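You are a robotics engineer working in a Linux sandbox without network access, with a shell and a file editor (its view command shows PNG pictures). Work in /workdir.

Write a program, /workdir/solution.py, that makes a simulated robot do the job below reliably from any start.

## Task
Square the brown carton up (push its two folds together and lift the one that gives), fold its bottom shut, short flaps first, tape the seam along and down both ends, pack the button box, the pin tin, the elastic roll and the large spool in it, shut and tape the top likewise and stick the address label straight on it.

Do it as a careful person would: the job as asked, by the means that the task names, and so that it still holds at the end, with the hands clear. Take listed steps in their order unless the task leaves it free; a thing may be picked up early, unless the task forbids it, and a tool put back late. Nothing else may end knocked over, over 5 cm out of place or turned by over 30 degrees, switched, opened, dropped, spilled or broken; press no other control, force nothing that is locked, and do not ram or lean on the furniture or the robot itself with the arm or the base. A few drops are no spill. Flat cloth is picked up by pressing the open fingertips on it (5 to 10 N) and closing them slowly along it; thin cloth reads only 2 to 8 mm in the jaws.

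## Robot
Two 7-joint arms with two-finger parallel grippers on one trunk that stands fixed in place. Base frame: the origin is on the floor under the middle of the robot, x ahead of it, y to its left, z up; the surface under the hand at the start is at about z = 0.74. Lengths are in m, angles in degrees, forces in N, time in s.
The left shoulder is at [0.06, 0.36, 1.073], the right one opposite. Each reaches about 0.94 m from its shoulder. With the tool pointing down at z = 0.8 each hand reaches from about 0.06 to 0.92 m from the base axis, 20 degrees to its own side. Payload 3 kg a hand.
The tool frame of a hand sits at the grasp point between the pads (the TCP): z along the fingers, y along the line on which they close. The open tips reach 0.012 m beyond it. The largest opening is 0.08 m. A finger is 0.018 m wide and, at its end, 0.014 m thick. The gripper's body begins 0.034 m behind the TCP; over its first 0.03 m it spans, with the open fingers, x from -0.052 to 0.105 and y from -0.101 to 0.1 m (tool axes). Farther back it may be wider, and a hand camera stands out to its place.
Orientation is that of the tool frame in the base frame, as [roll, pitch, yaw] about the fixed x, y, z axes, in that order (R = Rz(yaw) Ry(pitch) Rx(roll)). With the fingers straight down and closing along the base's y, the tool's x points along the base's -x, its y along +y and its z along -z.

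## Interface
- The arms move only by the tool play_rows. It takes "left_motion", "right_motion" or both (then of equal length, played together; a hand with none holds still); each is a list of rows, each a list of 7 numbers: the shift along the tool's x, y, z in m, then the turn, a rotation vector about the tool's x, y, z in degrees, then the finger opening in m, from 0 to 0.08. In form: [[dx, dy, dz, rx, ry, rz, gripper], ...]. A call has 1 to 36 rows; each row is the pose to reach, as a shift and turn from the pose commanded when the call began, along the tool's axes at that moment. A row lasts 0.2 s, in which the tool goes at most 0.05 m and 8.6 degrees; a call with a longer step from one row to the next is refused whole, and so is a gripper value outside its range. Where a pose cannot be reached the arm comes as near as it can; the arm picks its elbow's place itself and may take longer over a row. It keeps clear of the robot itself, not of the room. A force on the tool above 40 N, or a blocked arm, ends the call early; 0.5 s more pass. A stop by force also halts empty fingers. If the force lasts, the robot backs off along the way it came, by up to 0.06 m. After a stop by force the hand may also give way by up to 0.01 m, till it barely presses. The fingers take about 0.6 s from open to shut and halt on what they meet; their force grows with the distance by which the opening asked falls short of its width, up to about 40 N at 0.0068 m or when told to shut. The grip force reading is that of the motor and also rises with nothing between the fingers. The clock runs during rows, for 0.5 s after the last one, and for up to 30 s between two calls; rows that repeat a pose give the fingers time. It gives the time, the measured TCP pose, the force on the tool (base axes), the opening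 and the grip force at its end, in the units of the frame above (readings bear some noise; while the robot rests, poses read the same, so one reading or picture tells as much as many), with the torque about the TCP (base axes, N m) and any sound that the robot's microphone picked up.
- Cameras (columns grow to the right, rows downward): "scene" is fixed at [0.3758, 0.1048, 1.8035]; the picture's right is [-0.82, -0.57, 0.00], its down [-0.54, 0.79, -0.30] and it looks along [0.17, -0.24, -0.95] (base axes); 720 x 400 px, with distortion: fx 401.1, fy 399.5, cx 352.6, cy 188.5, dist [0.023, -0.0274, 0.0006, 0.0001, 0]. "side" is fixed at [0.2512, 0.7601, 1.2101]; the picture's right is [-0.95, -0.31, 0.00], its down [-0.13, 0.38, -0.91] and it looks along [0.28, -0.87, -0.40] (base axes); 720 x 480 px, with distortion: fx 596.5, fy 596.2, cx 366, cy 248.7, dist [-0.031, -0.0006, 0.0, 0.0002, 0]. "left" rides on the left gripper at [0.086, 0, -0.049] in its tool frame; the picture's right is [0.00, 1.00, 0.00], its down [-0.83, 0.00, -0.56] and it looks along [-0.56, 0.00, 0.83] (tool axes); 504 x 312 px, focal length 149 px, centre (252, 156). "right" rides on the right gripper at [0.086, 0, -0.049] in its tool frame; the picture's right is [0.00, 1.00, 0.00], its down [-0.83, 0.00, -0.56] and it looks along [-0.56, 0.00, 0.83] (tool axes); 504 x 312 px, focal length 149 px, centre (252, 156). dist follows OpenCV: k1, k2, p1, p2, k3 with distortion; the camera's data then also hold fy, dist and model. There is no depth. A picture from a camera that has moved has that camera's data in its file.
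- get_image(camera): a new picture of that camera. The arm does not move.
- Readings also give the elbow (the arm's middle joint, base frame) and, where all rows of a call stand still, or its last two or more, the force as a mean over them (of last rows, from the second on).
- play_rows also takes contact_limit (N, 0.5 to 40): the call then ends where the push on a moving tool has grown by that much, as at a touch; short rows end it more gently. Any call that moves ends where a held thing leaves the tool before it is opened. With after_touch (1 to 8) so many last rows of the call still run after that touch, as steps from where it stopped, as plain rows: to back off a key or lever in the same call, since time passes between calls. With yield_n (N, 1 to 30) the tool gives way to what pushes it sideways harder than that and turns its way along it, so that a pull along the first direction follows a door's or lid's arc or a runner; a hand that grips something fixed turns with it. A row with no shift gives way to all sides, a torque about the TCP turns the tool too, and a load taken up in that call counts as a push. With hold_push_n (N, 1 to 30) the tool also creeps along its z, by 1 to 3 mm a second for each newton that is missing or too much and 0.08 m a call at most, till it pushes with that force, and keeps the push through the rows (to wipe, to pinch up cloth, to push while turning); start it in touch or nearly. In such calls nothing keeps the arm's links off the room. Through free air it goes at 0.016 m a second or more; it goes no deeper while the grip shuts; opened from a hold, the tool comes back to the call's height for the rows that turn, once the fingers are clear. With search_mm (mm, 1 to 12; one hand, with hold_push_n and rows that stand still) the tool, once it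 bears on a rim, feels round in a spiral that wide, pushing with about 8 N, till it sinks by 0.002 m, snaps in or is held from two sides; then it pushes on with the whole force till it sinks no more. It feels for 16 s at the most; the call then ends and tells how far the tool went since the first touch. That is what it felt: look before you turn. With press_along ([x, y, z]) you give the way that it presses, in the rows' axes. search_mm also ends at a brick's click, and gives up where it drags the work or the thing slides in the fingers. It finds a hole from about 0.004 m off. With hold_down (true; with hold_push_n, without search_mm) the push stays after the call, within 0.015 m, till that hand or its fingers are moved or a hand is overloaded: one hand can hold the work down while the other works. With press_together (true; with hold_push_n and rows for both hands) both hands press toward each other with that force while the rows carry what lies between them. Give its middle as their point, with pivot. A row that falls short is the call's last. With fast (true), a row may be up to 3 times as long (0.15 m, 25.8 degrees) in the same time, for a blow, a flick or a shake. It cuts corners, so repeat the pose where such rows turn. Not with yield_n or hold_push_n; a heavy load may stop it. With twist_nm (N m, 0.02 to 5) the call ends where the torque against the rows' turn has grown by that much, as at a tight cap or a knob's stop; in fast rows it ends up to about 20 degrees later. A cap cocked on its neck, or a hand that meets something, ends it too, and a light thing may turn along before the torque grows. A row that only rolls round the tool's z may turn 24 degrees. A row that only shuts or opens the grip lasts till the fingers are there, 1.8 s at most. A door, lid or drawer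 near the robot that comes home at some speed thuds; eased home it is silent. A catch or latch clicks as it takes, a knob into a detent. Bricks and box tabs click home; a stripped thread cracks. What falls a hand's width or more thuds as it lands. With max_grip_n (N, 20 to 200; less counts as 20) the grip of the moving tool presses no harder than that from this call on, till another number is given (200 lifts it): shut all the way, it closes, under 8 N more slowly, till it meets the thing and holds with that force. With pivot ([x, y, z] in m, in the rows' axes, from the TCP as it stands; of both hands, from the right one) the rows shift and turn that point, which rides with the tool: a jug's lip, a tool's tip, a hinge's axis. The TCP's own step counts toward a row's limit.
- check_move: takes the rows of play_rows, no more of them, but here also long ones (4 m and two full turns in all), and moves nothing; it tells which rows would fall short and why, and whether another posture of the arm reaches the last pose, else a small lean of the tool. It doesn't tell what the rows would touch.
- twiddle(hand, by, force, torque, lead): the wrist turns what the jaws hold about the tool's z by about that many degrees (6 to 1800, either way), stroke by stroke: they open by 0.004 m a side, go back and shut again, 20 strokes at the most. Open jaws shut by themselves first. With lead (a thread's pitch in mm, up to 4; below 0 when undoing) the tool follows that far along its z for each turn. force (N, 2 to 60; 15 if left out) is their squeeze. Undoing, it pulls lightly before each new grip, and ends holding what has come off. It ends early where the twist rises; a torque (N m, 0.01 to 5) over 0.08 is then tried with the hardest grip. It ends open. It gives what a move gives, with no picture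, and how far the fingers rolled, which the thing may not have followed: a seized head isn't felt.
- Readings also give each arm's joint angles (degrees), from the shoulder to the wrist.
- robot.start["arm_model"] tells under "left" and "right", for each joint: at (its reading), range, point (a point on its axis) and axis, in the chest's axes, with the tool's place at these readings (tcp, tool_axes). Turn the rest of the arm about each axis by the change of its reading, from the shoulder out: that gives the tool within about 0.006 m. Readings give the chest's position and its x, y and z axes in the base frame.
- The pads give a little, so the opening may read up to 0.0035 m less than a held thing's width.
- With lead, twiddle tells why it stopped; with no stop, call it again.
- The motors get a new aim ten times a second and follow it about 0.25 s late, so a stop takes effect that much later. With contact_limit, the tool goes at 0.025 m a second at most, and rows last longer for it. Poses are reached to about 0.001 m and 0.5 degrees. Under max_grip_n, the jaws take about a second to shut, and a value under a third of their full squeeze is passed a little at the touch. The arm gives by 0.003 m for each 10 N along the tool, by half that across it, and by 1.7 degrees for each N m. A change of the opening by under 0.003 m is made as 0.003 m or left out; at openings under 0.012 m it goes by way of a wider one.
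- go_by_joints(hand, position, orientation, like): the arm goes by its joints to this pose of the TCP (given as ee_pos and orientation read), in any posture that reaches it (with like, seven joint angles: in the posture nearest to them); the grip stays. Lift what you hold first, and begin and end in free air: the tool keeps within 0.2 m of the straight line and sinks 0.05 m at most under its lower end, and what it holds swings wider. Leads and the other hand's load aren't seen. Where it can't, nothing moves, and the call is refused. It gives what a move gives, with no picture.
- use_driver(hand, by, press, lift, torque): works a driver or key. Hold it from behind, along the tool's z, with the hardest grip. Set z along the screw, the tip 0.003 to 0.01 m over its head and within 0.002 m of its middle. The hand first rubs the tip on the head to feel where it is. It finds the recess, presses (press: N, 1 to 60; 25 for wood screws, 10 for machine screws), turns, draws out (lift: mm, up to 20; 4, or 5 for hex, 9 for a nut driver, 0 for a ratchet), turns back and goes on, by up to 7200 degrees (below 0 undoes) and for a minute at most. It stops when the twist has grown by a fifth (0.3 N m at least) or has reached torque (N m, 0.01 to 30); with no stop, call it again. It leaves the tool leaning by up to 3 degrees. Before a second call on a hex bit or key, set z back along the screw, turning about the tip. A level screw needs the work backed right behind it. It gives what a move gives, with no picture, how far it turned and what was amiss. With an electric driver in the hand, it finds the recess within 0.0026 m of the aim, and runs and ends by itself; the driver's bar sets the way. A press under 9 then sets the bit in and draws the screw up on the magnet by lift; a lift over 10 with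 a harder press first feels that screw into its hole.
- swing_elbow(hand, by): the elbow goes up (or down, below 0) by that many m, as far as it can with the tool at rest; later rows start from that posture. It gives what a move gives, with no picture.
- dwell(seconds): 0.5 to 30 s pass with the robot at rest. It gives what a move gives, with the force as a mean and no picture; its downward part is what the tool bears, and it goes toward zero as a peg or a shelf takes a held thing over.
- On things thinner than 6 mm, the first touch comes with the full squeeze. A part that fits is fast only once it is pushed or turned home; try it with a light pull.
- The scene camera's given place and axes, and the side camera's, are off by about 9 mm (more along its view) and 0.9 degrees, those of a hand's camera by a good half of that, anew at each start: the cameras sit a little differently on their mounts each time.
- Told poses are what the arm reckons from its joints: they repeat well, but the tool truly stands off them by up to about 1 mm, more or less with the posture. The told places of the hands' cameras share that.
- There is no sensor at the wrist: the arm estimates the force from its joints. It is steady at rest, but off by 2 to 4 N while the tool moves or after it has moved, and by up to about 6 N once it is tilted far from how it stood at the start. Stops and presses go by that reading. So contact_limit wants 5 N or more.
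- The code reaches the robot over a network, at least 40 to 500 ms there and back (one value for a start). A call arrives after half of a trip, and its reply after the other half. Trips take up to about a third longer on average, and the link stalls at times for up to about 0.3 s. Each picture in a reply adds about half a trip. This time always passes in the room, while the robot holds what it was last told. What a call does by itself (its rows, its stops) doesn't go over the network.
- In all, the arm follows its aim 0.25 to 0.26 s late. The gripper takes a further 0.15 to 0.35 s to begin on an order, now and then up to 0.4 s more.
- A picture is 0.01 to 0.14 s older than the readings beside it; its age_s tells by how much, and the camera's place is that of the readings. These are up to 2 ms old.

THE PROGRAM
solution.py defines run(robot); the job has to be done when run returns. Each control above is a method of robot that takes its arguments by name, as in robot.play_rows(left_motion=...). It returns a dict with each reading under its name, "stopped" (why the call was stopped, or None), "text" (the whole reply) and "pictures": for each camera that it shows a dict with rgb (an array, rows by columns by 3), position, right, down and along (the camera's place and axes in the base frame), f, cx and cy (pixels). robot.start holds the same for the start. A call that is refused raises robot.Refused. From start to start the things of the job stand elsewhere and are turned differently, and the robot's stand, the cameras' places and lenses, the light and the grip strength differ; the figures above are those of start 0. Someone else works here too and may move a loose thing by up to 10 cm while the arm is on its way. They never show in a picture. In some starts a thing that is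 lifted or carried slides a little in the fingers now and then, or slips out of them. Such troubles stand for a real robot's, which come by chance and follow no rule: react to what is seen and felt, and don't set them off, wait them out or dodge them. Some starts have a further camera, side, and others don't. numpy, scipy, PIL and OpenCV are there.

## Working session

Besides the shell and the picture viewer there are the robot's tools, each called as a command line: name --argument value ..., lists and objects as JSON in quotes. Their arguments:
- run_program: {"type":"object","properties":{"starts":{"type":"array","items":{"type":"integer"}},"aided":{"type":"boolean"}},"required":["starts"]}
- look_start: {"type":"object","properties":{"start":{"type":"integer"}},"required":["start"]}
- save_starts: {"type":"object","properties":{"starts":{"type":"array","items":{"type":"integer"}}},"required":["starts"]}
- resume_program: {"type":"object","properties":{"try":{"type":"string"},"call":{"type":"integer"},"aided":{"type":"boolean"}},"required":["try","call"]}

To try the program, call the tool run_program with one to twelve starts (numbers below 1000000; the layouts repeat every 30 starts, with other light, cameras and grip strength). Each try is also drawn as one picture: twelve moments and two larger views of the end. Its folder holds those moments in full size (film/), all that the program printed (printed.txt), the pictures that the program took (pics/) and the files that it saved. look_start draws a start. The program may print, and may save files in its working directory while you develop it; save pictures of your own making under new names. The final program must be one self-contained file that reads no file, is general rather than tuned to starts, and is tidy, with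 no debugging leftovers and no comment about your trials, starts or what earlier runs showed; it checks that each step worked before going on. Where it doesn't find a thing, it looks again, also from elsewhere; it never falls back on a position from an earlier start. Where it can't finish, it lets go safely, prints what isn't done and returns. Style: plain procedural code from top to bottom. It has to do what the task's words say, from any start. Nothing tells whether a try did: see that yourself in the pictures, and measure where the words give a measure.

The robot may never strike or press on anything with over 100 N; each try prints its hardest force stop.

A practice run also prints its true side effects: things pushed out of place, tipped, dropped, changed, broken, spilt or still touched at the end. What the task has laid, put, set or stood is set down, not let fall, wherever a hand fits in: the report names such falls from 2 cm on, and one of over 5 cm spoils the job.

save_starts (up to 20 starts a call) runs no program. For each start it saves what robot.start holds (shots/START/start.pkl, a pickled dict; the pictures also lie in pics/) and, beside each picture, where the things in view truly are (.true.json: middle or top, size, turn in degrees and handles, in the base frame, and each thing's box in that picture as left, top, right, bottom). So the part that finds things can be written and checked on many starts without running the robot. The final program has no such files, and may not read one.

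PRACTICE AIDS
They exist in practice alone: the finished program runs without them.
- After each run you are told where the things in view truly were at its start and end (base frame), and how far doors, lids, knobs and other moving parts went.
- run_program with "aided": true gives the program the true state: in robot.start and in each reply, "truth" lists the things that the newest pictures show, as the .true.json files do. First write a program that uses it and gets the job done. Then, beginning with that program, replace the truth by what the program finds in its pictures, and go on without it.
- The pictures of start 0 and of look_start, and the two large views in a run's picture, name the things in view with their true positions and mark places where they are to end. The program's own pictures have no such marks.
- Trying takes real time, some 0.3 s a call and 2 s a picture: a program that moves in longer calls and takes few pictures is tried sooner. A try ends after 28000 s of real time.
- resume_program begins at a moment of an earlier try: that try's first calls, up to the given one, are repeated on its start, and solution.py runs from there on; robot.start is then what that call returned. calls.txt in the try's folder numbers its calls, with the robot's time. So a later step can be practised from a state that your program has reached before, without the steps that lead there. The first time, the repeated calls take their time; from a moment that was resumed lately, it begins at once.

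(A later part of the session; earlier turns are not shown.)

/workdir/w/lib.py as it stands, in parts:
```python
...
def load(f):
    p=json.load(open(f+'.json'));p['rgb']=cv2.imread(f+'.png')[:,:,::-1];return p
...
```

```bash
cd /workdir; cat src/50_carton.py; cat src/60_tape.py; cat src/70_pack.py
```

```text
# ---------------------------------------------------------------- the carton's shape

def rest_pose(hand):
    return vec(0.45, S["spot"][1] + SIDE[hand] * 0.4, 1.08), down(0), 0.08


def plan_places():
    """Chooses where the carton lies, is turned over and is taped, between the gun and the things on the left."""
    edge, right, left = S["edge"], S["right_limit"], S["left_limit"]

    def between(low, high):
        return float(np.clip(-0.2, low, high)) if low <= high else (low + high) / 2

    S["flat_spot"] = vec(edge + 0.105, between(right + 0.19, left - 0.215), TABLE)
    S["spot"] = vec(max(edge + 0.115, 0.46), between(right + 0.15, left - 0.24), TABLE)
    S["tape_spot"] = vec(0.58 + 0.45 * (edge - 0.395), between(right + 0.13, left - 0.19), TABLE)
    S["tape_yaw"] = 3 - 100 * (edge - 0.395)


def drag_flat(middle, yaw):
    """Slides the flat carton to its place, square to the robot, under the open right fingertips."""
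    goal = S["flat_spot"]
    turn = np.clip(-yaw, -85, 85)
    start_yaw = np.clip(0, -40 - min(turn, 0), 120 - max(turn, 0))
    start_yaw += wrap(yaw - start_yaw, 90)
    go("right", at(middle, 0.80), down(start_yaw), 0.08)
    go("right", at(middle, 0.775), step=0.02)
    touch("right", -0.022 * Z)
    low = place_of("right")[2] - 0.004
    go("right", at(middle, low), step=0.002, hold=1)
    move(right=[(at(middle + (goal - middle) * min(1, 1.6 * s), low), down(start_yaw + turn * s))
                for s in np.linspace(0, 1, 9)[1:]], step=0.015, turn=4, hold=1)
    shift("right", 0.03 * Z, step=0.01)


def square_up(middle):
    """Pushes the two folds together, lifts the right one and bends the tube over so that it stays square."""
    x, fold = middle[0], middle[1] + 0.171
    room = float(np.clip(fold - (S["left_limit"] - 0.155), 0, 0.12))

    def stop(y, lean, z=0.0):
        R = rot(X, -lean) @ down(-90)
        tip = vec(x, y, TABLE + z + 0.0012 + 0.018 * np.sin(np.radians(lean)))
        return tip - R @ vec(-0.009, 0, TIP), R, 0.0

    def lifter(y, a, more=0.0, press=1.0):
        wall = rot(X, -a) @ -Y
        corner = vec(x, y - 0.202, TABLE + CARD) + 0.14 * wall
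        squeeze = np.interp(a, (0, 5, 10, 17, 30, 45, 78, 100),
                            (0.012, 0.025 + more, 0.026 + more, 0.0205, 0.006, 0.003, 0.002, 0))
        load = np.interp(a, (55, 75, 105, 130), (0, 0.0045, 0.005, 0.002))
        R = rot(X, -np.interp(a, (32, 72), (8, 45))) @ down(90)
        contact = vec(-0.009, 0, TIP - np.interp(a, (0, 10, 45), (0.002, 0.0055, 0.012)))
        return corner + press * (squeeze * Y - load * wall) - R @ contact, R, 0.0

    def both_at(a, more=0.0):
        y = fold - room * np.interp(a, (36, 52), (0, 1))
        return {"left": stop(y, np.interp(a, (50, 64), (0, 27)), np.interp(a, (24, 34), (0, 0.003))),
                "right": lifter(y, a, more)}

    clear, R, _ = lifter(fold - 0.026, 0)
    move(left=[stop(fold + 0.04, 0, 0.2), stop(fold + 0.012, 0, 0.03)],
         right=[(clear + 0.2 * Z, R, 0.0), (clear + 0.03 * Z, R)])
    for more in (0.0, 0.003, 0.005, None):
        move(left=stop(fold + 0.012, 0), right=(clear, R), step=0.008)
        if more is None:
            raise Trouble("the carton's folds do not give")
        both([both_at(0)], step=0.004, hold=1)
        both([both_at(a, more) for a in np.arange(1, 31, 1.5)], hold=2)
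        if force("left")[1] - force("right")[1] < 32:
            break
        both([both_at(a) for a in (25, 20, 15, 10, 5, 0)])
    both([both_at(a) for a in np.arange(32, 79, 2)], step=0.009, turn=4, hold=1)
    fold -= room
    move(left=[stop(fold + 0.02, 27, 0.02), stop(fold + 0.05, 27, 0.12), stop(fold + 0.16, 0, 0.3)], step=0.03)
    move(right=[lifter(fold, a) for a in range(80, 135, 3)], hold=12, may_stop=True)
    move(right=[lifter(fold, a, press=-0.5) for a in range(126, 81, -4)]
         + [(lifter(fold, 82)[0] + vec(0, -0.02, 0.05), None)])
    return vec(x, fold - 0.11, TABLE)


def wall_hold(middle, yaw, reach, roll, offset):
    """Both hands' fingertips on two opposite walls, which face left and right of the heading yaw."""
    across = heading(yaw + 90)
    up = rot(across, roll) @ Z
    poses = {}
    for hand in HANDS:
        outward = SIDE[hand] * across
        R = frame(-outward * np.cos(np.radians(14)) - up * np.sin(np.radians(14)), up)
        poses[hand] = (middle + offset + outward * reach - R @ vec(0.009, 0, TIP), R, 0.03)
    return poses


def tip_over(middle, yaw, half_width, grip, roll, heights, goal, goal_yaw):
    """Lifts the carton between both hands and turns it a quarter forwards.

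    grip is where the fingertips lie, ahead of and above the walls' middle; heights are those of
    that middle over the table before, during and after the turn.
    """
    def pose(p, height, heading_now, angle, gap):
        offset = rot(Z, heading_now) @ rot(Y, angle) @ vec(grip[0], 0, grip[1])
        return wall_hold(at(p, TABLE + height), heading_now, half_width + gap, roll + angle, offset)

    before, during, after = heights
    squeeze = -0.005
    above = pose(middle, before + 0.17, yaw, 0, 0.05)
    both([{hand: (above[hand][0], rot(X, -SIDE[hand] * 50) @ down(0), 0.03) for hand in HANDS}]
         * bool(turn_of("left")[2, 2] < -0.8) + [above, pose(middle, before + 0.03, yaw, 0, 0.025)])
    both([pose(middle, before, yaw, 0, 0.012)], step=0.02)
    both([pose(middle, before, yaw, 0, squeeze)], step=0.004, hold=1)
    both([pose(middle, before + 0.01, yaw, 0, squeeze)], step=0.005)
    both([pose(middle, during, yaw, 0, squeeze)]
         + [pose(middle + (goal - middle) * s, during, yaw + (goal_yaw - yaw) * s, 90 * s, squeeze)
            for s in np.linspace(0, 1, 16)[1:]]
         + [pose(goal, after + 0.008, goal_yaw, 90, squeeze)], step=0.02)
    both([pose(goal, after - 0.001, goal_yaw, 90, squeeze)], step=0.003, hold=1)
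    both([pose(goal, after - 0.001, goal_yaw, 90, 0.012)], step=0.004)
    both([pose(goal, after + 0.02, goal_yaw, 90, 0.025), pose(goal, after + 0.14, goal_yaw, 90, 0.05)])


def on_flap(hinge, outward, angle, radius, R, gap=0.0):
    """The closed fingertip on the outer face of a flap that is turned in by angle."""
    s, c = np.sin(np.radians(angle)), np.cos(np.radians(angle))
    along, normal = Z * c - outward * s, outward * c + Z * s
    corners = fingertips(R, 0.0)
    return (hinge + along * (radius - corners.mean(0) @ along)
            + normal * (CARD / 2 + gap - (corners @ normal).min()), R, 0.0)


def fold_pair(middle, yaw, half_width, hinge_height, radius, roll, angle, seconds):
    """Folds in the two flaps left and right of the heading yaw together, so that the carton stays put."""
    def pose(a, gap=0.0, rise=0.0):
        poses = {}
        for hand in HANDS:
            outward = SIDE[hand] * heading(yaw + 90)
            R = rot(Z, yaw) @ rot(X, -SIDE[hand] * (55 if roll else 48)) @ down(-SIDE[hand] * roll)
            poses[hand] = on_flap(at(middle, hinge_height + rise) + outward * half_width, outward, a, radius, R, gap)
        return poses

    both([pose(0, 0.04, 0.09), pose(0, 0.02)])
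    both([pose(a) for a in np.linspace(0, angle, 16)], step=0.007, hold=int(seconds * 5))
    both([pose(a) for a in np.linspace(angle, 40, 7)] + [pose(30, 0.02, 0.03), pose(0, 0.04, 0.09)], step=0.02)


def crease_short_flaps(middle, yaw, hinge_height):
    """Bends each short flap far in, between the right fingers astride its wall, so that it stays down."""
    across, R = heading(yaw + 90), down(yaw)
    for side in (1, -1):
        wall = middle + side * HALF_LONG * across - 0.036 * heading(yaw)
        astride, low = wall - side * 0.011 * across, hinge_height - 0.014
        go("right", at(astride, hinge_height + 0.065), R, 0.042)
        go("right", at(astride, low + 0.016), step=0.012)
        go("right", at(astride, low), step=0.005, hold=1)
        for inward, opening in ((0.013, 0.03), (0.009, 0.022)):
            go("right", at(wall - side * inward * across, low), opening=opening, hold=3, may_stop=True)
        wait(4)
        go("right", at(astride, low), opening=0.042, hold=3)
        go("right", at(astride, hinge_height + 0.065), step=0.02)


def swing_round(middle, yaw, tips, goal, goal_yaw):
    """Turns and slides the standing carton by a long flap; yaw is the heading of its length."""
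    def pose(s, rise):
        now = yaw + (goal_yaw - yaw) * s
        return at(middle + (goal - middle) * s + HALF_SHORT * heading(now + 90), tips - 0.014 + rise), down(now)

    go("right", *pose(0, 0.06), 0.05)
    go("right", *pose(0, 0), step=0.02)
    go("right", opening=0.0, hold=4)
    if not 0.001 < width("right") < 0.008:
        raise Trouble("the long flap is not between the fingers")
    move(right=[pose(s, 0.001) for s in np.linspace(0, 1, 16)] + [pose(1, 0)], step=0.012, hold=2)
    go("right", opening=0.04, hold=3)
    go("right", *pose(1, 0.06))
# ---------------------------------------------------------------- taping

GUN_GRIP = vec(-0.038, -0.0172, 0.029)    # on its handle, from its middle, the roller lying ahead
ROLLER = vec(-0.181, -0.034, 0)           # in the tool's axes
ROLLER_RADIUS = 0.011


def gun_rest_pose(rise):
    middle, yaw = S["gun"]
    return at(middle, TABLE + rise) + rot(Z, yaw) @ GUN_GRIP, down(yaw)


def gun_carry_pose():
    middle, yaw = S["gun"]
    return at(gun_rest_pose(0)[0] - 0.04 * X, 1.08), rot(Z, yaw) @ rot(X, 90) @ down(0)


def take_gun():
    reach("right", *gun_rest_pose(0.25))
    go("right", *gun_rest_pose(0.1), 0.05)
    go("right", *gun_rest_pose(0), step=0.015, hold=1)
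    go("right", opening=0.0, hold=5)
    if not 0.018 < width("right") < 0.026:
        raise Trouble("the tape gun's handle is not between the fingers")
    go("right", *gun_rest_pose(0.02), step=0.005)
    move(right=[gun_rest_pose(0.08), gun_carry_pose()], step=0.02)


def put_gun_back():
    move(right=[gun_carry_pose(), gun_rest_pose(0.08), gun_rest_pose(0.012)], step=0.02)
    go("right", *gun_rest_pose(0), step=0.003, hold=2)
    go("right", opening=0.05, hold=4)
    go("right", *gun_rest_pose(0.1), step=0.02)


def tape_seam(middle, yaw, top):
    """Lays one strip up the far wall, along the seam and down the near wall, while the left hand holds."""
    along, across = heading(yaw), heading(yaw + 90)
    end = HALF_LONG + CARD / 2

    def gun(s, height, swing):
        """The roller s beyond the carton's middle and height over its top, the gun swung away by swing."""
        R = rot(across, -swing) @ frame(across, Z)
        return at(middle, top + height) + s * along - R @ ROLLER, R

    def corner(side, angle, swing, radius):
        s, c = np.sin(np.radians(angle)), np.cos(np.radians(angle))
        return gun(side * (end - 0.003 + (radius + 0.003) * s), -0.003 + (radius + 0.003) * c, swing)

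    def holder(s, sideways, direction, slope, height):
        R = aim(yaw + direction, slope)
        return at(middle, top + height) + s * along + sideways * across - lowest_point(R, 0.06), R, 0.06

    def roll_on_wall(side, heights, swing, gap, push):
        """Rolls over an end wall, closing in wherever the push on it is too light. Returns the last gap."""
        free = force("right") @ along
        for height in heights:
            go("right", *gun(side * (end + gap), height, swing), step=0.004, hold=1)
            while side * (force("right") @ along - free) < push and gap > -0.008:
                gap -= 0.0015
                go("right", *gun(side * (end + gap), height, swing), hold=1)
        return gap

    on_seam, beside_seam = (-0.062, 0, -47, 40), (0.0, 0.055, -90, 35)
    reach("left", *holder(-0.062, 0.12, -47, 40, 0.2)[:2], (41, 34, -2, 111, 126, 19, -2))
    go("left", *holder(*on_seam, 0.08))
    go("left", *holder(*on_seam, -0.012), step=0.008, hold=1)

    move(right=[gun(0.1, 0.13, 30), gun(end + 0.045, 0.06, -20), gun(end + 0.025, -0.055, -30)], step=0.03)
    S["heard"] = ""
    gap = roll_on_wall(1, (-0.055, -0.035, -0.008), -30, 0.004, 4.5)
    move(right=[corner(1, a, -a / 3, np.interp(a, (0, 90), (0.008, gap + 0.003))) for a in (72, 54, 36, 18, 0)],
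         step=0.004, turn=4, hold=1)
    go("right", *gun(0.015, 0.008, 12), step=0.008, hold=1)

    move(left=[holder(*on_seam, 0.03), holder(-0.062, 0.1, -60, 40, 0.05), holder(0, 0.1, -90, 35, 0.04),
               holder(*beside_seam, 0.01)], step=0.02)
    go("left", *holder(*beside_seam, -0.013), step=0.005, hold=1)

    go("right", *gun(0.003 - end, 0.008, 55), step=0.008, hold=1)
    move(right=[corner(-1, a, 55 + a / 3, 0.014) for a in (30, 60, 90)] + [gun(-end - 0.014, -0.011, 85)],
         step=0.005, turn=4, hold=1)
    gap = roll_on_wall(-1, (-0.011, -0.025, -0.042, -0.058), 82, 0.007, 4.5)
    S["heard"] = ""
    for swing in (42, 37, 32, 27, 22, 17):
        go("right", *gun(-end - gap - 0.002, -0.058, swing), step=0.012, turn=4, hold=1)
        if "snap" in S["heard"]:
            break
    move(right=[gun(-end - 0.04, -0.058, swing), gun(-end - 0.05, 0.08, swing)], step=0.015)
    move(left=[holder(*beside_seam, 0.03), holder(0, 0.15, -90, 45, 0.15)], step=0.02)
# ---------------------------------------------------------------- packing

BOARD_TOP = TABLE + 0.008
RIM = TABLE + 0.105              # the hinges of the upright carton's long flaps


def beside_long_flaps(middle, yaw):
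    """For each hand its long flap's hinge, the way outwards and an orientation that leans that way."""
    for hand in HANDS:
        outward = SIDE[hand] * heading(yaw + 90)
        R = rot(heading(yaw), -SIDE[hand] * 15) @ down(yaw - SIDE[hand] * 90)
        yield hand, at(middle, RIM) + outward * HALF_SHORT, outward, R


def spread_long_flaps(middle, yaw):
    """Bends both long flaps far out and down, so that they stay level and a hand can come down to the rim."""
    def pose(angle, gap=0.0, rise=0.0):
        return {hand: on_flap(hinge + rise * Z, -outward, angle, 0.052, R, gap)
                for hand, hinge, outward, R in beside_long_flaps(middle, yaw)}

    both([pose(0, -0.05, 0.12), pose(0, 0.012, 0.04)])
    both([pose(0, 0.012)], step=0.015)
    both([pose(a) for a in np.linspace(0, 143, 24)], step=0.008, hold=12)
    both([pose(a) for a in np.linspace(143, 70, 10)] + [pose(70, 0.02, 0.1)], step=0.02)


def raise_long_flaps(middle, yaw):
    """Stands the level long flaps up again, pushing on their edges from both sides."""
    def pose(angle, gap=-0.002, rise=0.0):
        s, c = np.sin(np.radians(angle)), np.cos(np.radians(angle))
        return {hand: (hinge + outward * (gap - FLAP * s) + Z * (FLAP * c + rise) - R @ vec(-0.009, 0, -0.003), R, 0.0)
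                for hand, hinge, outward, R in beside_long_flaps(middle, yaw)}

    both([pose(-82, 0.02, 0.1), pose(-82, 0.012)], step=0.03)
    both([pose(a) for a in np.linspace(-82, 18, 21)], step=0.006, hold=5)
    both([pose(-20), pose(-30, 0.015), pose(-30, 0.02, 0.1)], step=0.02)


def pack(hand, middle, yaw, size, height, goal, goal_yaw, carton):
    """Takes a thing from above, the fingers closing across the heading yaw, and lets it into the carton."""
    R = down(yaw)
    grip = BOARD_TOP + height + 0.001
    move(**{hand: [(at(middle, 0.98), R, 0.08), (at(middle, grip + 0.05), R, min(size + 0.024, 0.08))]})
    go(hand, at(middle, grip), step=0.012, hold=1)
    go(hand, opening=0.0, hold=6, max_grip_n=20)
    if abs(width(hand) - size) > 0.007:
        raise Trouble("missed")
    shift(hand, 0.02 * Z, step=0.006)
    entry = carton + 0.03 * heading(goal_yaw)
    R = down(goal_yaw)
    move(**{hand: [(at(middle, 0.985), down(yaw)), (at((middle + entry) / 2, 0.985), down((yaw + goal_yaw) / 2)),
                   (at(entry, 0.985), R), (at(entry, 0.85), R), (at(goal, 0.828), R)]}, step=0.025)
    shift(hand, -0.022 * Z, step=0.002, contact_limit=7, may_stop=True)
    go(hand, opening=size + 0.008, hold=4)
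    move(**{hand: [(at(entry, 0.86), R), (at(entry, 0.985), R)]}, step=0.025)
```

```bash
cd /workdir; cat w/dev.py w/head.py w/aid.py; cat solution.py; cat w/mont.py; cat w/lib.py; nproc; free -g
```

```text
"""dev harness: builds the program from src/, logs, saves pictures and state"""
import glob,os,pickle,sys,types,time,numpy as np,cv2
np.set_printoptions(precision=4,suppress=True,linewidth=220)
def source(): return '\n\n'.join(open(f).read().rstrip('\n')+'\n' for f in sorted(glob.glob('/workdir/src/*.py')))
def build(src=None):
    m=types.ModuleType('m');exec(compile(src or source(),'main','exec'),m.__dict__);return m
def log(*a):
    with open('log.txt','a') as f: print(*a,file=f)
class Spy:
    def __init__(s,robot,m,verbose=True):
        s.r=robot;s.m=m;s.start=robot.start;s.Refused=robot.Refused;s.n=0;s.truth={};s.tag='';s.verbose=verbose;s.k=0;s.note(robot.start)
    def note(s,r):
        s.now={t['name']:t for t in r.get('truth',[])};s.truth.update(s.now)
    def __getattr__(s,name):
        f=getattr(s.r,name)
        def g(**kw):
            r=f(**kw);s.n+=1;s.note(r)
            fr=sys._getframe(1);names=[]
            while fr and len(names)<6:
                if fr.f_code.co_filename in('main',) or fr.f_code.co_filename.endswith('solution.py'): names.append((fr.f_code.co_name,fr.f_lineno))
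                fr=fr.f_back
            names=[n for n in names if n[0] not in('move','go','shift','both','touch','wait','look','g','<listcomp>')]
            where='%s:%d'%names[0] if names else ''
            if name=='get_image':
                c=kw['camera'];p=dict(r['pictures'][c]);s.k+=1;fn='p%03d_%s_%s'%(s.n,c[0],s.tag or names[0][0])
                cv2.imwrite(fn+'.png',p.pop('rgb')[:,:,::-1]);pickle.dump(dict(pic=p,truth=dict(s.truth),now=list(s.now),hand=c,fix=s.m.S.get('fix'),opening=s.m.S['opening'].get(c)),open(fn+'.pkl','wb'))
            elif 'time' in r and s.verbose:
                hs=[h for h in('left','right') if h+'_motion' in kw or kw.get('hand')==h]
                o=f"#{s.n} t={r['time']:.0f} {where} "
                for h in hs: o+=f"{h[0].upper()}{np.round(r[h+'_ee_pos'],3)} F{np.round(r[h+'_force']).astype(int)} w{r[h+'_width']*1000:.1f} j{np.round(r[h+'_joint angles']).astype(int)} e{r[h+'_elbow'][2]:.2f} "
                ex=[l for l in r['text'].split('\n') if not l.startswith(('stops so far','time','left_','right_','chest','left joints','right joints'))]
                o=' '.join(o.split())
                log(o,('!! '+' | '.join(ex)[:300]) if ex else '',tline(s))
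            return r
        return g
def show(spy,tag=''): print(tag,tline(spy))
def tline(spy):
    o=[]
    for n,t in spy.now.items():
        if n=='brown carton': o.insert(0,f"C{t['centre']} {t['yaw']:.0f}/{t['tilt']}")
        elif 'now' in t and abs(t['now'])>1.5: o.append({'wall':'W','bottom':'B','top':'T'}[n.split()[3]]+n.split()[2][0]+f"={t['now']:.0f}")
    return ' '.join(o[:1]+sorted(o[1:])).replace(', ',',')
def checkpoint(spy,name):
    S=spy.m.S;t=S['reply']['time']
    pickle.dump({k:v for k,v in S.items() if k not in('robot',)}|{'_truth':spy.truth,'_n':spy.n},open(f'cp_{name}.pkl','wb'))
    print(f'=== checkpoint {name} at call {spy.n} t={t:.1f}')
def restore(spy,path):
    d=pickle.load(open(path,'rb'));T=d.pop('_truth');T.update(spy.now);spy.truth=T;spy.n=d.pop('_n');spy.m.S.update(d);spy.m.S['robot']=spy
    if 'left_ee_pos' in spy.start:
        e=max(np.linalg.norm(np.array(spy.start[h+'_ee_pos'])-d['reply'][h+'_ee_pos']) for h in('left','right'))
        if e>0.003: raise SystemExit(f'checkpoint mismatch {e}')
def loadpic(f):
    f=f[:-4] if f[-4]=='.' else f
    d=pickle.load(open(f+'.pkl','rb'));p=d['pic'];p['rgb']=np.ascontiguousarray(cv2.imread(f+'.png')[:,:,::-1]);return d
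import sys;sys.path.insert(0,'/workdir/w')
import dev,aid
m=dev.build();globals().update({k:v for k,v in m.__dict__.items() if k[:2]!='__'})
def setup(robot,cp=None):
    global spy
    spy=dev.Spy(robot,m)
    if cp: dev.restore(spy,'/workdir/runs/'+cp)
    else: begin(spy)
    return spy
def shot(tag,*hs):
    spy.tag=tag
    o=[spy.get_image(camera=h)['pictures'][h] for h in hs];spy.tag='';return o
def W(): 
    w=[t['now'] for n,t in spy.now.items() if n.endswith('wall') and 'now' in t];return min(min(x,180-x) for x in w) if w else None
def adopt(robot,cp,n,openings):
    """resume between checkpoints"""
    global spy
    import pickle
    spy=dev.Spy(robot,m);d=pickle.load(open('/workdir/runs/'+cp,'rb'));T=d.pop('_truth');T.update(spy.now);spy.truth=T;spy.n=n;S.update(d);begin(spy);S['opening']=dict(zip(HANDS,openings));return spy
import numpy as np
def layout(m,spy):
    T=spy.truth;S=m.S
    S['edge']=0.395+round((T['grey cardigan']['centre'][0]-0.745)/0.05)*0.05
    g=T['red tape gun'];a=m.heading(g['yaw']);b=m.heading(g['yaw']+90)
    S['right_limit']=(np.array(g['centre'])+0.035*a+0.008*b)[1]+0.055
    ys=[]
    for n in('notions board','label feeder'):
        t=T[n];ys+=[(np.array(t['centre'])+i*t['size'][0]/2*m.heading(t['yaw'])+j*t['size'][1]/2*m.heading(t['yaw']+90))[1] for i in(1,-1) for j in(1,-1)]
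    S['left_limit']=min(ys)
def flat(m,spy):
    t=spy.truth['brown carton'];return np.array(t['centre'])+0.07*m.heading(t['yaw']),t['yaw']+90
def box(m,spy):
    """middle of the walls, yaw of the length"""
    t=spy.truth['brown carton'];i=spy.truth['brown carton inside'];c=np.array(t['centre']);d=np.array(i['top'])-c
    return c,d,t['yaw'],t['tilt']
def tube(m,spy):
    t=spy.truth['brown carton'];return np.array(t['centre']),m.wrap(t['yaw']+90,180)
def standing(m,spy,near):
    t=spy.truth['brown carton'];return np.array(spy.truth['brown carton inside']['top']),near+m.wrap(t['yaw']-near,180)
def gun(m,spy):
    g=spy.truth['red tape gun'];m.S['gun']=(np.array(g['centre']),g['yaw'])
def walls(m,spy):
    """middle of the walls from the front wall and the carton's middle axis"""
    T=spy.now
    for a,b in(('left wall','right wall'),):
        if 'brown carton '+a in T and 'brown carton '+b in T: return (np.array(T['brown carton '+a]['centre'])+T['brown carton '+b]['centre'])/2
    return (np.array(T['brown carton']['centre'])+T['brown carton back wall']['centre'])/2
import sys;sys.path.insert(0,'/workdir/w')
from head import *
def run(robot):
    spy=setup(robot,'060_start0/cp_flip3.pkl')
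    reach('left',*rest_pose('left')[:2]);reach('right',*rest_pose('right')[:2])
    c,yaw=aid.standing(m,spy,0);print(c,yaw)
    spread_long_flaps(c,yaw);dev.show(spy);dev.checkpoint(spy,'spread')
    reach('right',*rest_pose('right')[:2]);go('left',at(c,1.05)-0.08*X,down(0),0.08);shot('spread','left')
    c,yaw=aid.standing(m,spy,0);print(c,yaw);u=heading(yaw);v=heading(yaw+90)
    T=spy.truth
    for n,py,size,h,off,gy in(('button box',None,0.048,0.024,0.042*u-0.025*v,0),('pin tin',None,0.044,0.02,0.042*u+0.025*v,0),('elastic roll',-190,0.054,0.024,-0.042*u-0.02*v,-180),('large spool',-190,0.04,0.056,-0.014*u+0.029*v,-180)):
        t=T[n];c,yaw=aid.standing(m,spy,0)
        pack('left',np.array(t['centre']),t['yaw'] if py is None else py,size,h,c+off,yaw+gy,c)
        print(n,spy.truth[n]['centre'],spy.truth[n]['tilt']);dev.checkpoint(spy,n.split()[1])
    go('left',None,down(-90));go('left',at(c,1.05)-0.08*X,down(0),0.08);shot('packed','left')
    c,yaw=aid.standing(m,spy,0);raise_long_flaps(c,yaw);dev.show(spy);dev.checkpoint(spy,'raised')
import sys,cv2,numpy as np
# usage: mont.py out ncols scale files...
out=sys.argv[1];nc=int(sys.argv[2]);sc=float(sys.argv[3])
ims=[]
for f in sys.argv[4:]:
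    crop=None
    if '@' in f:
        f,c=f.split('@');crop=[int(v) for v in c.split(',')]
    import glob;f=glob.glob(f)[0];im=cv2.imread(f)
    if crop: im=im[crop[1]:crop[3],crop[0]:crop[2]]
    im=cv2.resize(im,None,fx=sc,fy=sc,interpolation=cv2.INTER_CUBIC if sc>1 else cv2.INTER_AREA)
    cv2.putText(im,f.split('/')[-1][:-4],(3,14),0,0.5,(0,255,255),1)
    ims.append(im)
H=max(i.shape[0] for i in ims);W=max(i.shape[1] for i in ims)
nr=(len(ims)+nc-1)//nc
M=np.zeros((nr*H,nc*W,3),np.uint8)
for k,i in enumerate(ims): M[k//nc*H:k//nc*H+i.shape[0],k%nc*W:k%nc*W+i.shape[1]]=i
cv2.imwrite(out,M)
import numpy as np, json, os, sys, time, pickle, cv2
from scipy.spatial.transform import Rotation as Rot
np.set_printoptions(precision=4,suppress=True,linewidth=200)
X,Y,Z=np.eye(3)
S={'cmd':{},'g':{},'n':0}
def V(*a): return np.array(a,float)
def unit(v): v=np.array(v,float); return v/np.linalg.norm(v)
def rot(ax,deg): return Rot.from_rotvec(unit(ax)*np.radians(deg)).as_matrix()
def frame(z,x):
    z=unit(z);x=np.array(x,float);x=unit(x-z*(x@z))
    return np.c_[x,np.cross(z,x),z]
def down(yaw=0): return rot(Z,yaw)@frame(-Z,-X)
def meas(h):
    r=S['r']; return np.array(r[h+'_ee_pos']), Rot.from_euler('xyz',r[h+'_orientation'],degrees=True).as_matrix()
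def force(h): return np.array(S['r'][h+'_force'])
def width(h): return S['r'][h+'_width']
def init(robot):
    S['robot']=robot;S['r']=robot.start
    if 'left_ee_pos' not in S['r']: S['r']=robot.dwell(seconds=0.5)
    for h in('left','right'):
        S['cmd'][h]=meas(h);S['g'][h]=0.08 if width(h)>0.078 else 0.0
    import glob
    if robot.start.get('time',1)>0:
        t=S['r']['time']
        fs=[f for f in glob.glob('/workdir/w/states/*.pkl') if 0<=t-float(os.path.basename(f).split('_')[0])+0.05<40]
        best=None
        for f in fs:
            d=pickle.load(open(f,'rb'))
            e=max(np.linalg.norm(d['at'][h]-meas(h)[0]) for h in('left','right'))
            if e<0.0012 and (best is None or (d['t'],os.path.getmtime(f))>best[0]): best=((d['t'],os.path.getmtime(f)),d)
        if best: S.update(best[1]['S']);print('restored state of t=',best[0][0],'now',t)
def key(a=True): return '/workdir/w/states/%.1f_%d.pkl'%(S['r']['time'],os.getpid())
def save():
    pickle.dump({'t':S['r']['time'],'at':{h:meas(h)[0] for h in('left','right')},'S':{k:v for k,v in S.items() if k not in('robot','r')}},open(key(),'wb'))
def sync(h): S['cmd'][h]=meas(h)
def ang(A,B): return np.degrees(Rot.from_matrix(A.T@B).magnitude())
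def lerp(a,b,t):
    return (a[0]+(b[0]-a[0])*t, a[1]@Rot.from_rotvec(Rot.from_matrix(a[1].T@b[1]).as_rotvec()*t).as_matrix())
def move(left=None,right=None,v=0.04,w=8.0,hold=0,quiet=False,**kw):
    """each: list of (p,R[,g]) ; None entries keep."""
    paths={h:(p if isinstance(p,list) else [p]) for h,p in(('left',left),('right',right)) if p is not None}
    n=max(len(p) for p in paths.values())
    cur={h:S['cmd'][h] for h in paths}; g={h:S['g'][h] for h in paths}
    rows={h:[] for h in paths}
    for i in range(n):
        nxt={};k=1
        for h,p in paths.items():
            q=p[min(i,len(p)-1)]
            nxt[h]=(cur[h][0] if q[0] is None else np.array(q[0],float),cur[h][1] if q[1] is None else q[1])
            if len(q)>2: g[h]=q[2]
            k=max(k,int(np.ceil(np.linalg.norm(nxt[h][0]-cur[h][0])/v-1e-6)),int(np.ceil(ang(cur[h][1],nxt[h][1])/w-1e-6)))
        for h in paths:
            rows[h]+=[lerp(cur[h],nxt[h],j/k)+(g[h],) for j in range(1,k+1)]
        cur=nxt
    for h in paths: rows[h]+=[rows[h][-1]]*hold
    N=len(next(iter(rows.values())));i=0
    while i<N:
        j=i+1
        while j<N and j-i<36 and all(ang(S['cmd'][h][1],rows[h][j][1])<170 for h in paths): j+=1
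        a={}
        for h in paths:
            p0,R0=S['cmd'][h]
            a[h+'_motion']=[[float(x) for x in list(R0.T@(p-p0))+list(np.degrees(Rot.from_matrix(R0.T@R).as_rotvec()))+[gg]] for p,R,gg in rows[h][i:j]]
        r=S['r']=S['robot'].play_rows(**a,**kw)
        for h in paths:
            S['cmd'][h]=rows[h][j-1][:2];S['g'][h]=rows[h][j-1][2]
            e=np.linalg.norm(meas(h)[0]-S['cmd'][h][0]);ea=ang(meas(h)[1],S['cmd'][h][1])
            if r['stopped'] or 'hold_push_n' in kw or 'yield_n' in kw or e>0.012 or ea>6: sync(h)
            if not quiet: print(f"t={r['time']:.1f} {h[0].upper()} p={meas(h)[0]} err={e*1000:.1f}mm/{ea:.1f} F={force(h)} w={width(h)} j={np.round(r[h+'_joint angles']).astype(int)}")
        ex=[l for l in r['text'].split('\n') if not l.startswith(('stops so far','time','left_','right_','chest','left joints','right joints'))]
        if r['stopped'] or (ex and not (quiet and len(ex)==1 and ex[0].startswith('heard'))): print('   !!',' | '.join(ex)[:260])
        save()
        if r['stopped']: return r
        i=j
    return r
def grip(h,g,hold=3,**kw): return move(**{h:(None,None,g)},hold=hold,**kw)
def rel(h,d,**kw): return move(**{h:(S['cmd'][h][0]+np.array(d,float),None)},**kw)
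def go(h,p,R=None,g=None,**kw): return move(**{h:(p,R) if g is None else (p,R,g)},**kw)
def joints(h,p,R,like=None):
    kw={} if like is None else {'like':[float(x) for x in like]}
    r=S['r']=S['robot'].go_by_joints(hand=h,position=[float(x) for x in p],orientation=[float(x) for x in Rot.from_matrix(R).as_euler('xyz',degrees=True)],**kw)
    sync(h);print(f"t={r['time']:.1f} {h[0].upper()} byjoints p={meas(h)[0]} j={np.round(r[h+'_joint angles']).astype(int)}",r['stopped'])
    save();return r
def dwell(s):
    S['r']=S['robot'].dwell(seconds=s); return S['r']
def pic(cam,name=None):
    r=S['robot'].get_image(camera=cam);p=r['pictures'][cam]
    if 'truth' in r: S['r']['truth']=r['truth']
    if name:
        cv2.imwrite(name+'.png',p['rgb'][:,:,::-1]);pickle.dump((p,r.get('truth')),open(name+'.pkl','wb'))
    return p
def truth(): return {t['name']:t for t in S['r'].get('truth',[])}
def show(tag='',full=False):
    T=truth();o=[]
    for n,t in T.items():
        if n=='brown carton': o.insert(0,f"C {t['centre']} yaw {t['yaw']} tilt {t['tilt']}")
        elif 'now' in t: o.append({'wall':'W','bottom':'B','top':'T'}[n.split()[3]]+n.split()[2][0]+f"={t['now']:.0f}")
        elif 'tape gun' in n:
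            if S.get('showgun'): o.append(f"gun {t['centre']} yaw {t['yaw']} tilt {t['tilt']} h {t['handles'][0]}")
        elif 'tape' in n: o.append(f"{n} {({k:v for k,v in t.items() if k not in('name','box')})}")
    print('TRUTH',tag,' '.join(o[:1]+sorted(o[1:])))
    if full: print(T)
def ray(p,uv):
    uv=np.array(uv,float).reshape(-1,1,2)
    K=np.array([[p['f'],0,p['cx']],[0,p.get('fy',p['f']),p['cy']],[0,0,1]])
    n=cv2.undistortPoints(uv,K,np.array(p.get('dist',[0]*5),float)).reshape(-1,2)
    return n[:,:1]*np.array(p['right'])+n[:,1:]*np.array(p['down'])+np.array(p['along'])
def onz(p,uv,z):
    d=ray(p,uv);o=np.array(p['position']);return o+d*((z-o[2])/d[:,2:])
def proj(p,P):
    P=np.array(P,float);q=(P.reshape(-1,3)-np.array(p['position']))@np.array([p['right'],p['down'],p['along']]).T
    x,y=q[:,0]/q[:,2],q[:,1]/q[:,2]
    k1,k2,p1,p2,k3=p.get('dist',[0]*5);r2=np.minimum(x*x+y*y,4);s=1+k1*r2+k2*r2*r2+k3*r2**3
    u=(x*s+2*p1*x*y+p2*(r2+2*x*x))*p['f']+p['cx'];v=(y*s+p1*(r2+2*y*y)+2*p2*x*y)*p.get('fy',p['f'])+p['cy']
    u[q[:,2]<=0.005]=-1e4
    return np.c_[u,v].reshape(P.shape[:-1]+(2,))
def load(f):
    p=json.load(open(f+'.json'));p['rgb']=cv2.imread(f+'.png')[:,:,::-1];return p
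def ortho(p,o,a,b,na,nb,res):
    """rows along a, cols along b"""
    A,B=np.meshgrid(np.arange(na),np.arange(nb),indexing='ij')
    uv=proj(p,np.array(o)+A[...,None]*res*np.array(a)+B[...,None]*res*np.array(b)).astype(np.float32)
    return cv2.remap(np.ascontiguousarray(p['rgb']),uv[...,0],uv[...,1],cv2.INTER_CUBIC)
ROLLER=V(-0.197,-0.034,0.0)  # in tool axes
def gunpose(c,n,t,th):
    """roller centre c; n into the surface; t travel; th: angle of n from a towards b"""
    n=unit(n);t=unit(t);s,k=np.sin(np.radians(th)),np.cos(np.radians(th))
    a=n*k+t*s; b=n*s-t*k
    R=np.c_[-a,b,-np.cross(a,b)]
    return np.array(c)-R@ROLLER,R
def hold_poses(c,u,az,half,off,al=50,open_=0.04):
    """both hands on the short walls; c centre, u long axis (to the left), az azimuth about u, off contact offset along mid-up"""
    up=rot(u,az)@Z;out={}
    for h,s in(('left',1),('right',-1)):
        z=-s*u*np.cos(np.radians(al))-up*np.sin(np.radians(al))
        R=frame(z,up)
        tip=c+off+s*u*half
        out[h]=(tip-R@V(0.009,0,0.012),R,open_)
    return out
TIPS=np.array([[sx*0.009,sy*0.014,0.012] for sx in(1,-1) for sy in(1,-1)])
def on_flap(hinge,out,gam,r,R,gap=0.0):
    """TCP so that the closed fingertip touches the outer face of a flap turned in by gam, r from its hinge"""
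    s,c=np.sin(np.radians(gam)),np.cos(np.radians(gam))
    d=Z*c-out*s;n=out*c+Z*s
    P=TIPS@R.T
    return hinge+d*(r-P.mean(0)@d)+n*(0.00175+gap-(P@n).min())
def aim(az,el):
    """tool pointing to azimuth az, el below the horizon, camera up"""
    return rot(Z,az)@rot(Y,el)@frame(X,Z)
def lowest(R,g):
    P=np.array([[sx*0.009,sy*(g/2+0.014),0.012] for sx in(1,-1) for sy in(1,-1)])@R.T
    return P[P[:,2]<P[:,2].min()+1e-4].mean(0)
def inhand(tag=''):
    pic('right');T=truth().get('red tape gun');p,R=meas('right')
    if T is None: print(tag,'no gun in truth, w',width('right'));return
    print(tag,'centre',R.T@(V(*T['centre'])-p),'handle',R.T@(V(*T['handles'][0])-p),'w',width('right'),S['r']['right_finger_force'],'tq',R.T@V(*S['r']['right_ft_torque']))
CAM=V(0.086,0,-0.049);CAMDIR=V(-0.56,0,0.83)
def viewpose(eye,az,el):
    """hand pose with its camera at eye, looking toward az, el below the horizon"""
    R=aim(az,el-34);return np.array(eye)-R@CAM,R
def brief(tag=''):
    r=S['r'];h=[l[7:] for l in r['text'].split('\n') if l.startswith('heard')]
    print(tag,'F',np.round(force('right'),1),'w',width('right'),'err',np.round(1000*(meas('right')[0]-S['cmd']['right'][0]),1),round(ang(meas('right')[1],S['cmd']['right'][1]),1),h)
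def cpos(): 
    T=truth().get('brown carton');return None if T is None else (T['centre'],T['yaw'],T['tilt'])
2
               total        used        free      shared  buff/cache   available
Mem:               3           0           3           0           0           3
Swap:              0           0           0
```

```bash
cd /workdir; cat runs/061_start0/log.txt | cut -c1-260 | tail -32; ls runs/061_start0; python3 - <<'E'
import pickle
d=pickle.load(open('runs/061_start0/cp_box.pkl','rb'))
for n,t in d['_truth'].items(): print(n,{k:v for k,v in t.items() if k not in('name','box')})
E
```

```text
#115 t=307 reach:187 L[0.45 0.17 1.081] F[-1 -2 1] w29.6 j[ 23 -20 3 138 1 62 25] e1.40  C[0.51,-0.158,0.792] -1/90 Bb=90 Br=90 Wb=91 Wl=89 Wr=89
#116 t=310 reach:187 R[ 0.45 -0.63 1.08] F[-1 -1 0] w29.9 j[-10 -14 -23 132 -6 62 -30] e1.40  C[0.51,-0.158,0.792] -1/90 Wb=91
#117 t=314 spread_long_flaps:495 L[ 0.511 -0.176 0.949] F[0 0 2] w0.0 j[ 38 29 12 100 7 40 -48] e1.31 R[ 0.508 -0.283 0.948] F[-1 0 0] w0.0 j[ 24 -5 -18 146 21 40 -99] e1.40  C[0.51,-0.158,0.792] -1/90 Bb=90 Bf=90 Br=90 Wb=91 Wl=89 Wr=89
#118 t=315 spread_long_flaps:496 L[ 0.511 -0.177 0.908] F[0 0 3] w0.0 j[ 40 33 10 101 9 36 -50] e1.30 R[ 0.508 -0.283 0.908] F[-1 -1 2] w0.0 j[ 25 0 -17 146 27 34 -104] e1.39  C[0.51,-0.158,0.792] -1/90 Bb=90 Bf=90 Br=90 Wb=91 Wl=89 Wr=89
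#119 t=323 spread_long_flaps:497 L[ 0.513 -0.116 0.822] F[-1 3 7] w0.0 j[ 35 36 11 110 11 24 -58] e1.28 R[ 0.507 -0.344 0.821] F[ 0 -2 6] w0.0 j[ 21 15 -18 144 45 28 -127] e1.36  C[0.51,-0.156,0.792] -1/90 Bb=90 Bf=90 Br=90 Tb=-136 Tf=-140 Wb=91 Wl=89 Wr=89
#120 t=324 spread_long_flaps:497 L[ 0.513 -0.116 0.822] F[-1 3 6] w0.0 j[ 35 36 11 110 11 24 -58] e1.28 R[ 0.507 -0.344 0.821] F[ 0 -2 6] w0.0 j[ 21 15 -18 144 45 28 -127] e1.36  C[0.51,-0.156,0.792] -1/90 Bb=90 Bf=90 Br=90 Tb=-136 Tf=-140 Wb=91 Wl=89 Wr=89
#121 t=328 spread_long_flaps:498 L[ 0.511 -0.115 0.999] F[-2 0 3] w0.0 j[ 32 18 13 109 10 43 -53] e1.35 R[ 0.507 -0.345 0.999] F[0 1 0] w0.0 j[ 19 -12 -22 143 14 49 -100] e1.40  C[0.509,-0.156,0.792] -1/90 Bb=90 Bf=90 Br=90 Tb=-78 Tf=-80 Wb=91 Wl=89 Wr=89
#122 t=331 reach:187 R[ 0.45 -0.63 1.08] F[-1 -1 0] w0.0 j[ -8 -14 -25 132 -7 62 -29] e1.40  C[0.509,-0.156,0.792] -1/90 Bb=90 Bf=90 Br=90 Tb=-78 Tf=-80 Wb=91 Wl=89 Wr=89
#123 t=334 run:8 L[ 0.43 -0.229 1.049] F[-1 0 2] w79.6 j[59 28 -1 83 1 70 58] e1.31  C[0.509,-0.156,0.792] -1/90 Bb=90 Bf=90 Br=90 Tb=-78 Tf=-80 Wb=91 Wl=89 Wr=89
#125 t=338 pack:517 L[0.452 0.184 0.823] F[-1 1 2] w71.7 j[ 40 12 -15 150 9 19 7] e1.37  C[0.509,-0.156,0.792] -1/90 Bf=90 Tb=-78 Tf=-80 Wl=89
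#126 t=340 pack:518 L[0.453 0.183 0.772] F[0 0 3] w71.7 j[ 36 21 -9 148 16 12 2] e1.34  C[0.509,-0.156,0.792] -1/90 Bf=90 Bl=90 Tb=-78 Tf=-80 Wl=89
#127 t=343 pack:519 L[0.453 0.183 0.772] F[0 0 3] w46.6 j[ 36 21 -9 148 16 12 2] e1.34  C[0.509,-0.156,0.792] -1/90 Bf=90 Bl=90 Tb=-78 Tf=-80 Wl=89
#128 t=344 pack:522 L[0.452 0.183 0.793] F[0 0 2] w46.6 j[ 38 17 -11 149 13 14 4] e1.35  C[0.509,-0.156,0.792] -1/90 Bf=90 Bl=90 Tb=-78 Tf=-80 Wl=89
#129 t=352 pack:525 L[ 0.549 -0.253 0.828] F[-1 0 2] w46.6 j[54 63 -5 56 5 62 48] e1.14  C[0.509,-0.156,0.792] -1/90 Bb=90 Bf=90 Bl=90 Br=90 Tb=-78 Tf=-80 Wb=91 Wr=89
#130 t=355 pack:527 L[ 0.55 -0.254 0.81 ] F[-1 0 3] w46.6 j[54 65 -5 55 5 60 48] e1.13 !! stopped in row 11 (left hand): the force on the tool changed by as much as was asked; the commanded pose now lies on the row's line, as far along as the tool got C[0.51,-
#131 t=357 pack:528 L[ 0.55 -0.253 0.811] F[0 1 4] w56.4 j[54 65 -5 54 5 61 48] e1.13  C[0.509,-0.164,0.792] -2/90 Bb=90 Bf=90 Bl=90 Br=90 Tb=-89 Tf=-80 Wb=91 Wr=89
#132 t=359 pack:529 L[ 0.537 -0.229 0.985] F[-1 0 2] w56.4 j[54 45 -5 64 4 72 49] e1.24  C[0.509,-0.163,0.792] -2/90 Bf=90 Br=90 Tb=-78 Tf=-80 Wb=91 Wl=89 Wr=89
#133 t=362 pack:517 L[0.552 0.158 0.821] F[-1 0 1] w69.4 j[ 34 23 -11 130 9 28 -2] e1.33  C[0.509,-0.163,0.792] -2/90 Bf=90 Br=90 Tb=-78 Tf=-80 Wr=89
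#134 t=364 pack:518 L[0.552 0.159 0.771] F[0 0 3] w69.4 j[ 32 30 -9 129 11 22 -4] e1.30  C[0.509,-0.163,0.792] -2/90 Bf=90 Br=90 Tb=-78 Tf=-80 Wr=89
#135 t=368 pack:519 L[0.552 0.158 0.771] F[ 0 -1 3] w43.5 j[ 32 30 -9 129 11 22 -4] e1.30  C[0.509,-0.163,0.792] -2/90 Bf=90 Br=90 Tb=-78 Tf=-80 Wr=89
#136 t=369 pack:522 L[0.552 0.158 0.791] F[-1 0 0] w43.5 j[ 33 27 -10 130 10 24 -3] e1.32  C[0.509,-0.163,0.792] -2/90 Bf=90 Br=90 Tb=-78 Tf=-80 Wr=89
#137 t=372 pack:525 L[0.547 0.013 0.986] F[-1 0 1] w29.9 j[ 42 14 -7 113 2 53 22] e1.36 !! heard: thud | stopped in row 14 (left hand): the held thing left the tool; the commanded pose is now the measured one C[0.509,-0.163,0.792] -2/90 Bf=90 Br=90 Tf=-80 Wl=8
calls.txt
cp_box.pkl
cp_spread.pkl
film
film.png
log.txt
p124_l_spread.pkl
p124_l_spread.png
pics
printed.txt
solution.py
brown carton {'centre': [0.509, -0.163, 0.792], 'size': [0.2, 0.101, 0.004], 'yaw': -2.0, 'tilt': 90, 'foot_top_z': [0.742, 0.843]}
button box {'centre': [0.549, -0.254, 0.759], 'size': [0.07, 0.048, 0.024], 'yaw': -1.0, 'tilt': 0, 'foot_top_z': [0.747, 0.771]}
brown carton inside {'top': [0.507, -0.235, 0.748], 'size': [0.188, 0.128], 'yaw': -2.0}
pin tin {'centre': [0.554, 0.158, 0.758], 'size': [0.06, 0.044, 0.02], 'yaw': -19.0, 'tilt': 0, 'foot_top_z': [0.748, 0.768]}
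elastic roll {'centre': [0.474, 0.268, 0.76], 'size': [0.054, 0.054, 0.024], 'yaw': -14.0, 'tilt': 0, 'foot_top_z': [0.748, 0.772]}
large spool {'centre': [0.575, 0.244, 0.776], 'size': [0.04, 0.04, 0.056], 'yaw': -14.0, 'tilt': 0, 'foot_top_z': [0.748, 0.804]}
address label {'centre': [0.719, 0.07, 0.815], 'size': [0.076, 0.114, 0.0], 'yaw': -90.0, 'tilt': 0, 'foot_top_z': [0.814, 0.816]}
notions board {'centre': [0.514, 0.213, 0.744], 'size': [0.2, 0.17, 0.008], 'yaw': -14.0, 'tilt': 0, 'foot_top_z': [0.74, 0.748]}
grey cardigan {'centre': [0.745, 0.309, 0.768], 'corners': [[0.67, 0.242, 0.745], [0.809, 0.224, 0.743], [0.813, 0.341, 0.748], [0.658, 0.347, 0.776]], 'top_z': 0.832, 'own_corners': [[0.753, 0.383, 0.743], [0.815, 0.23, 0.743], [0.744, 0.255, 0.745], [0.688, 0.311, 0.742]], 'lies_open': 0.16, 'neck': [0.802, 0.337, 0.742]}
brown carton back top flap {'centre': [0.507, -0.342, 0.851], 'handles': [[0.507, -0.368, 0.856]], 'moves': 'turns', 'axis': [-1.0, 0.03, 0.0], 'pivot': [0.508, -0.307, 0.843], 'now': -77.9, 'shut_open': [90.0, 0.0]}
brown carton back wall {'centre': [0.508, -0.307, 0.792], 'moves': 'turns', 'axis': [0.0, 0.0, -1.0], 'pivot': [0.608, -0.308, 0.792], 'now': 91.3, 'shut_open': [90.0, 0.0]}
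brown carton back bottom flap {'centre': [0.509, -0.272, 0.742], 'handles': [[0.543, -0.245, 0.742]], 'moves': 'turns', 'axis': [1.0, -0.03, 0.0], 'pivot': [0.509, -0.307, 0.742], 'now': 90.0, 'shut_open': [90.0, 0.0]}
label feeder {'centre': [0.745, 0.07, 0.777], 'size': [0.12, 0.118, 0.075], 'yaw': -90.0, 'tilt': 0, 'foot_top_z': [0.74, 0.815]}
brown carton front top flap {'centre': [0.51, -0.128, 0.849], 'handles': [[0.511, -0.101, 0.854]], 'moves': 'turns', 'axis': [1.0, -0.03, 0.0], 'pivot': [0.509, -0.163, 0.843], 'now': -79.7, 'shut_open': [90.0, 0.0]}
brown carton left top flap {'centre': [0.407, -0.232, 0.875], 'handles': [[0.407, -0.232, 0.902]], 'moves': 'turns', 'axis': [0.01, 1.0, 0.0], 'pivot': [0.407, -0.232, 0.839], 'now': 0.1, 'shut_open': [90.0, 0.0]}
brown carton left wall {'centre': [0.407, -0.232, 0.792], 'moves': 'turns', 'axis': [0.0, 0.0, -1.0], 'pivot': [0.408, -0.302, 0.792], 'now': 88.7, 'shut_open': [90.0, 0.0]}
red tape gun {'centre': [0.61, -0.52, 0.769], 'size': [0.307, 0.125, 0.058], 'yaw': 10.0, 'tilt': 0, 'foot_top_z': [0.74, 0.798], 'handles': [[0.521, -0.554, 0.769]]}
brown carton front bottom flap {'centre': [0.508, -0.199, 0.742], 'handles': [[0.475, -0.225, 0.742]], 'moves': 'turns', 'axis': [-1.0, 0.03, 0.0], 'pivot': [0.509, -0.163, 0.742], 'now': 90.2, 'shut_open': [90.0, 0.0]}
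brown carton left bottom flap {'centre': [0.443, -0.233, 0.746], 'handles': [[0.47, -0.255, 0.746]], 'moves': 'turns', 'axis': [0.0, -1.0, 0.0], 'pivot': [0.407, -0.233, 0.746], 'now': 89.9, 'shut_open': [90.0, 0.0]}
orange shorts {'centre': [0.725, -0.744, 0.782], 'corners': [[0.658, -0.679, 0.745], [0.659, -0.805, 0.764], [0.797, -0.81, 0.742], [0.799, -0.692, 0.757]], 'top_z': 0.876, 'own_corners': [[0.677, -0.717, 0.741], [0.712, -0.801, 0.741], [0.763, -0.769, 0.744], [0.762, -0.719, 0.741]], 'lies_open': 0.19, 'neck': [0.799, -0.725, 0.742]}
brown carton right bottom flap {'centre': [0.575, -0.238, 0.746], 'handles': [[0.548, -0.215, 0.746]], 'moves': 'turns', 'axis': [0.01, 1.0, 0.0], 'pivot': [0.611, -0.238, 0.746], 'now': 89.9, 'shut_open': [90.0, 0.0]}
brown carton right wall {'centre': [0.611, -0.238, 0.792], 'moves': 'turns', 'axis': [0.0, 0.0, -1.0], 'pivot': [0.609, -0.168, 0.792], 'now': 88.7, 'shut_open': [90.0, 0.0]}
brown carton right top flap {'centre': [0.611, -0.238, 0.875], 'handles': [[0.611, -0.238, 0.902]], 'moves': 'turns', 'axis': [-0.01, -1.0, 0.0], 'pivot': [0.611, -0.238, 0.839], 'now': -0.0, 'shut_open': [90.0, 0.0]}
```

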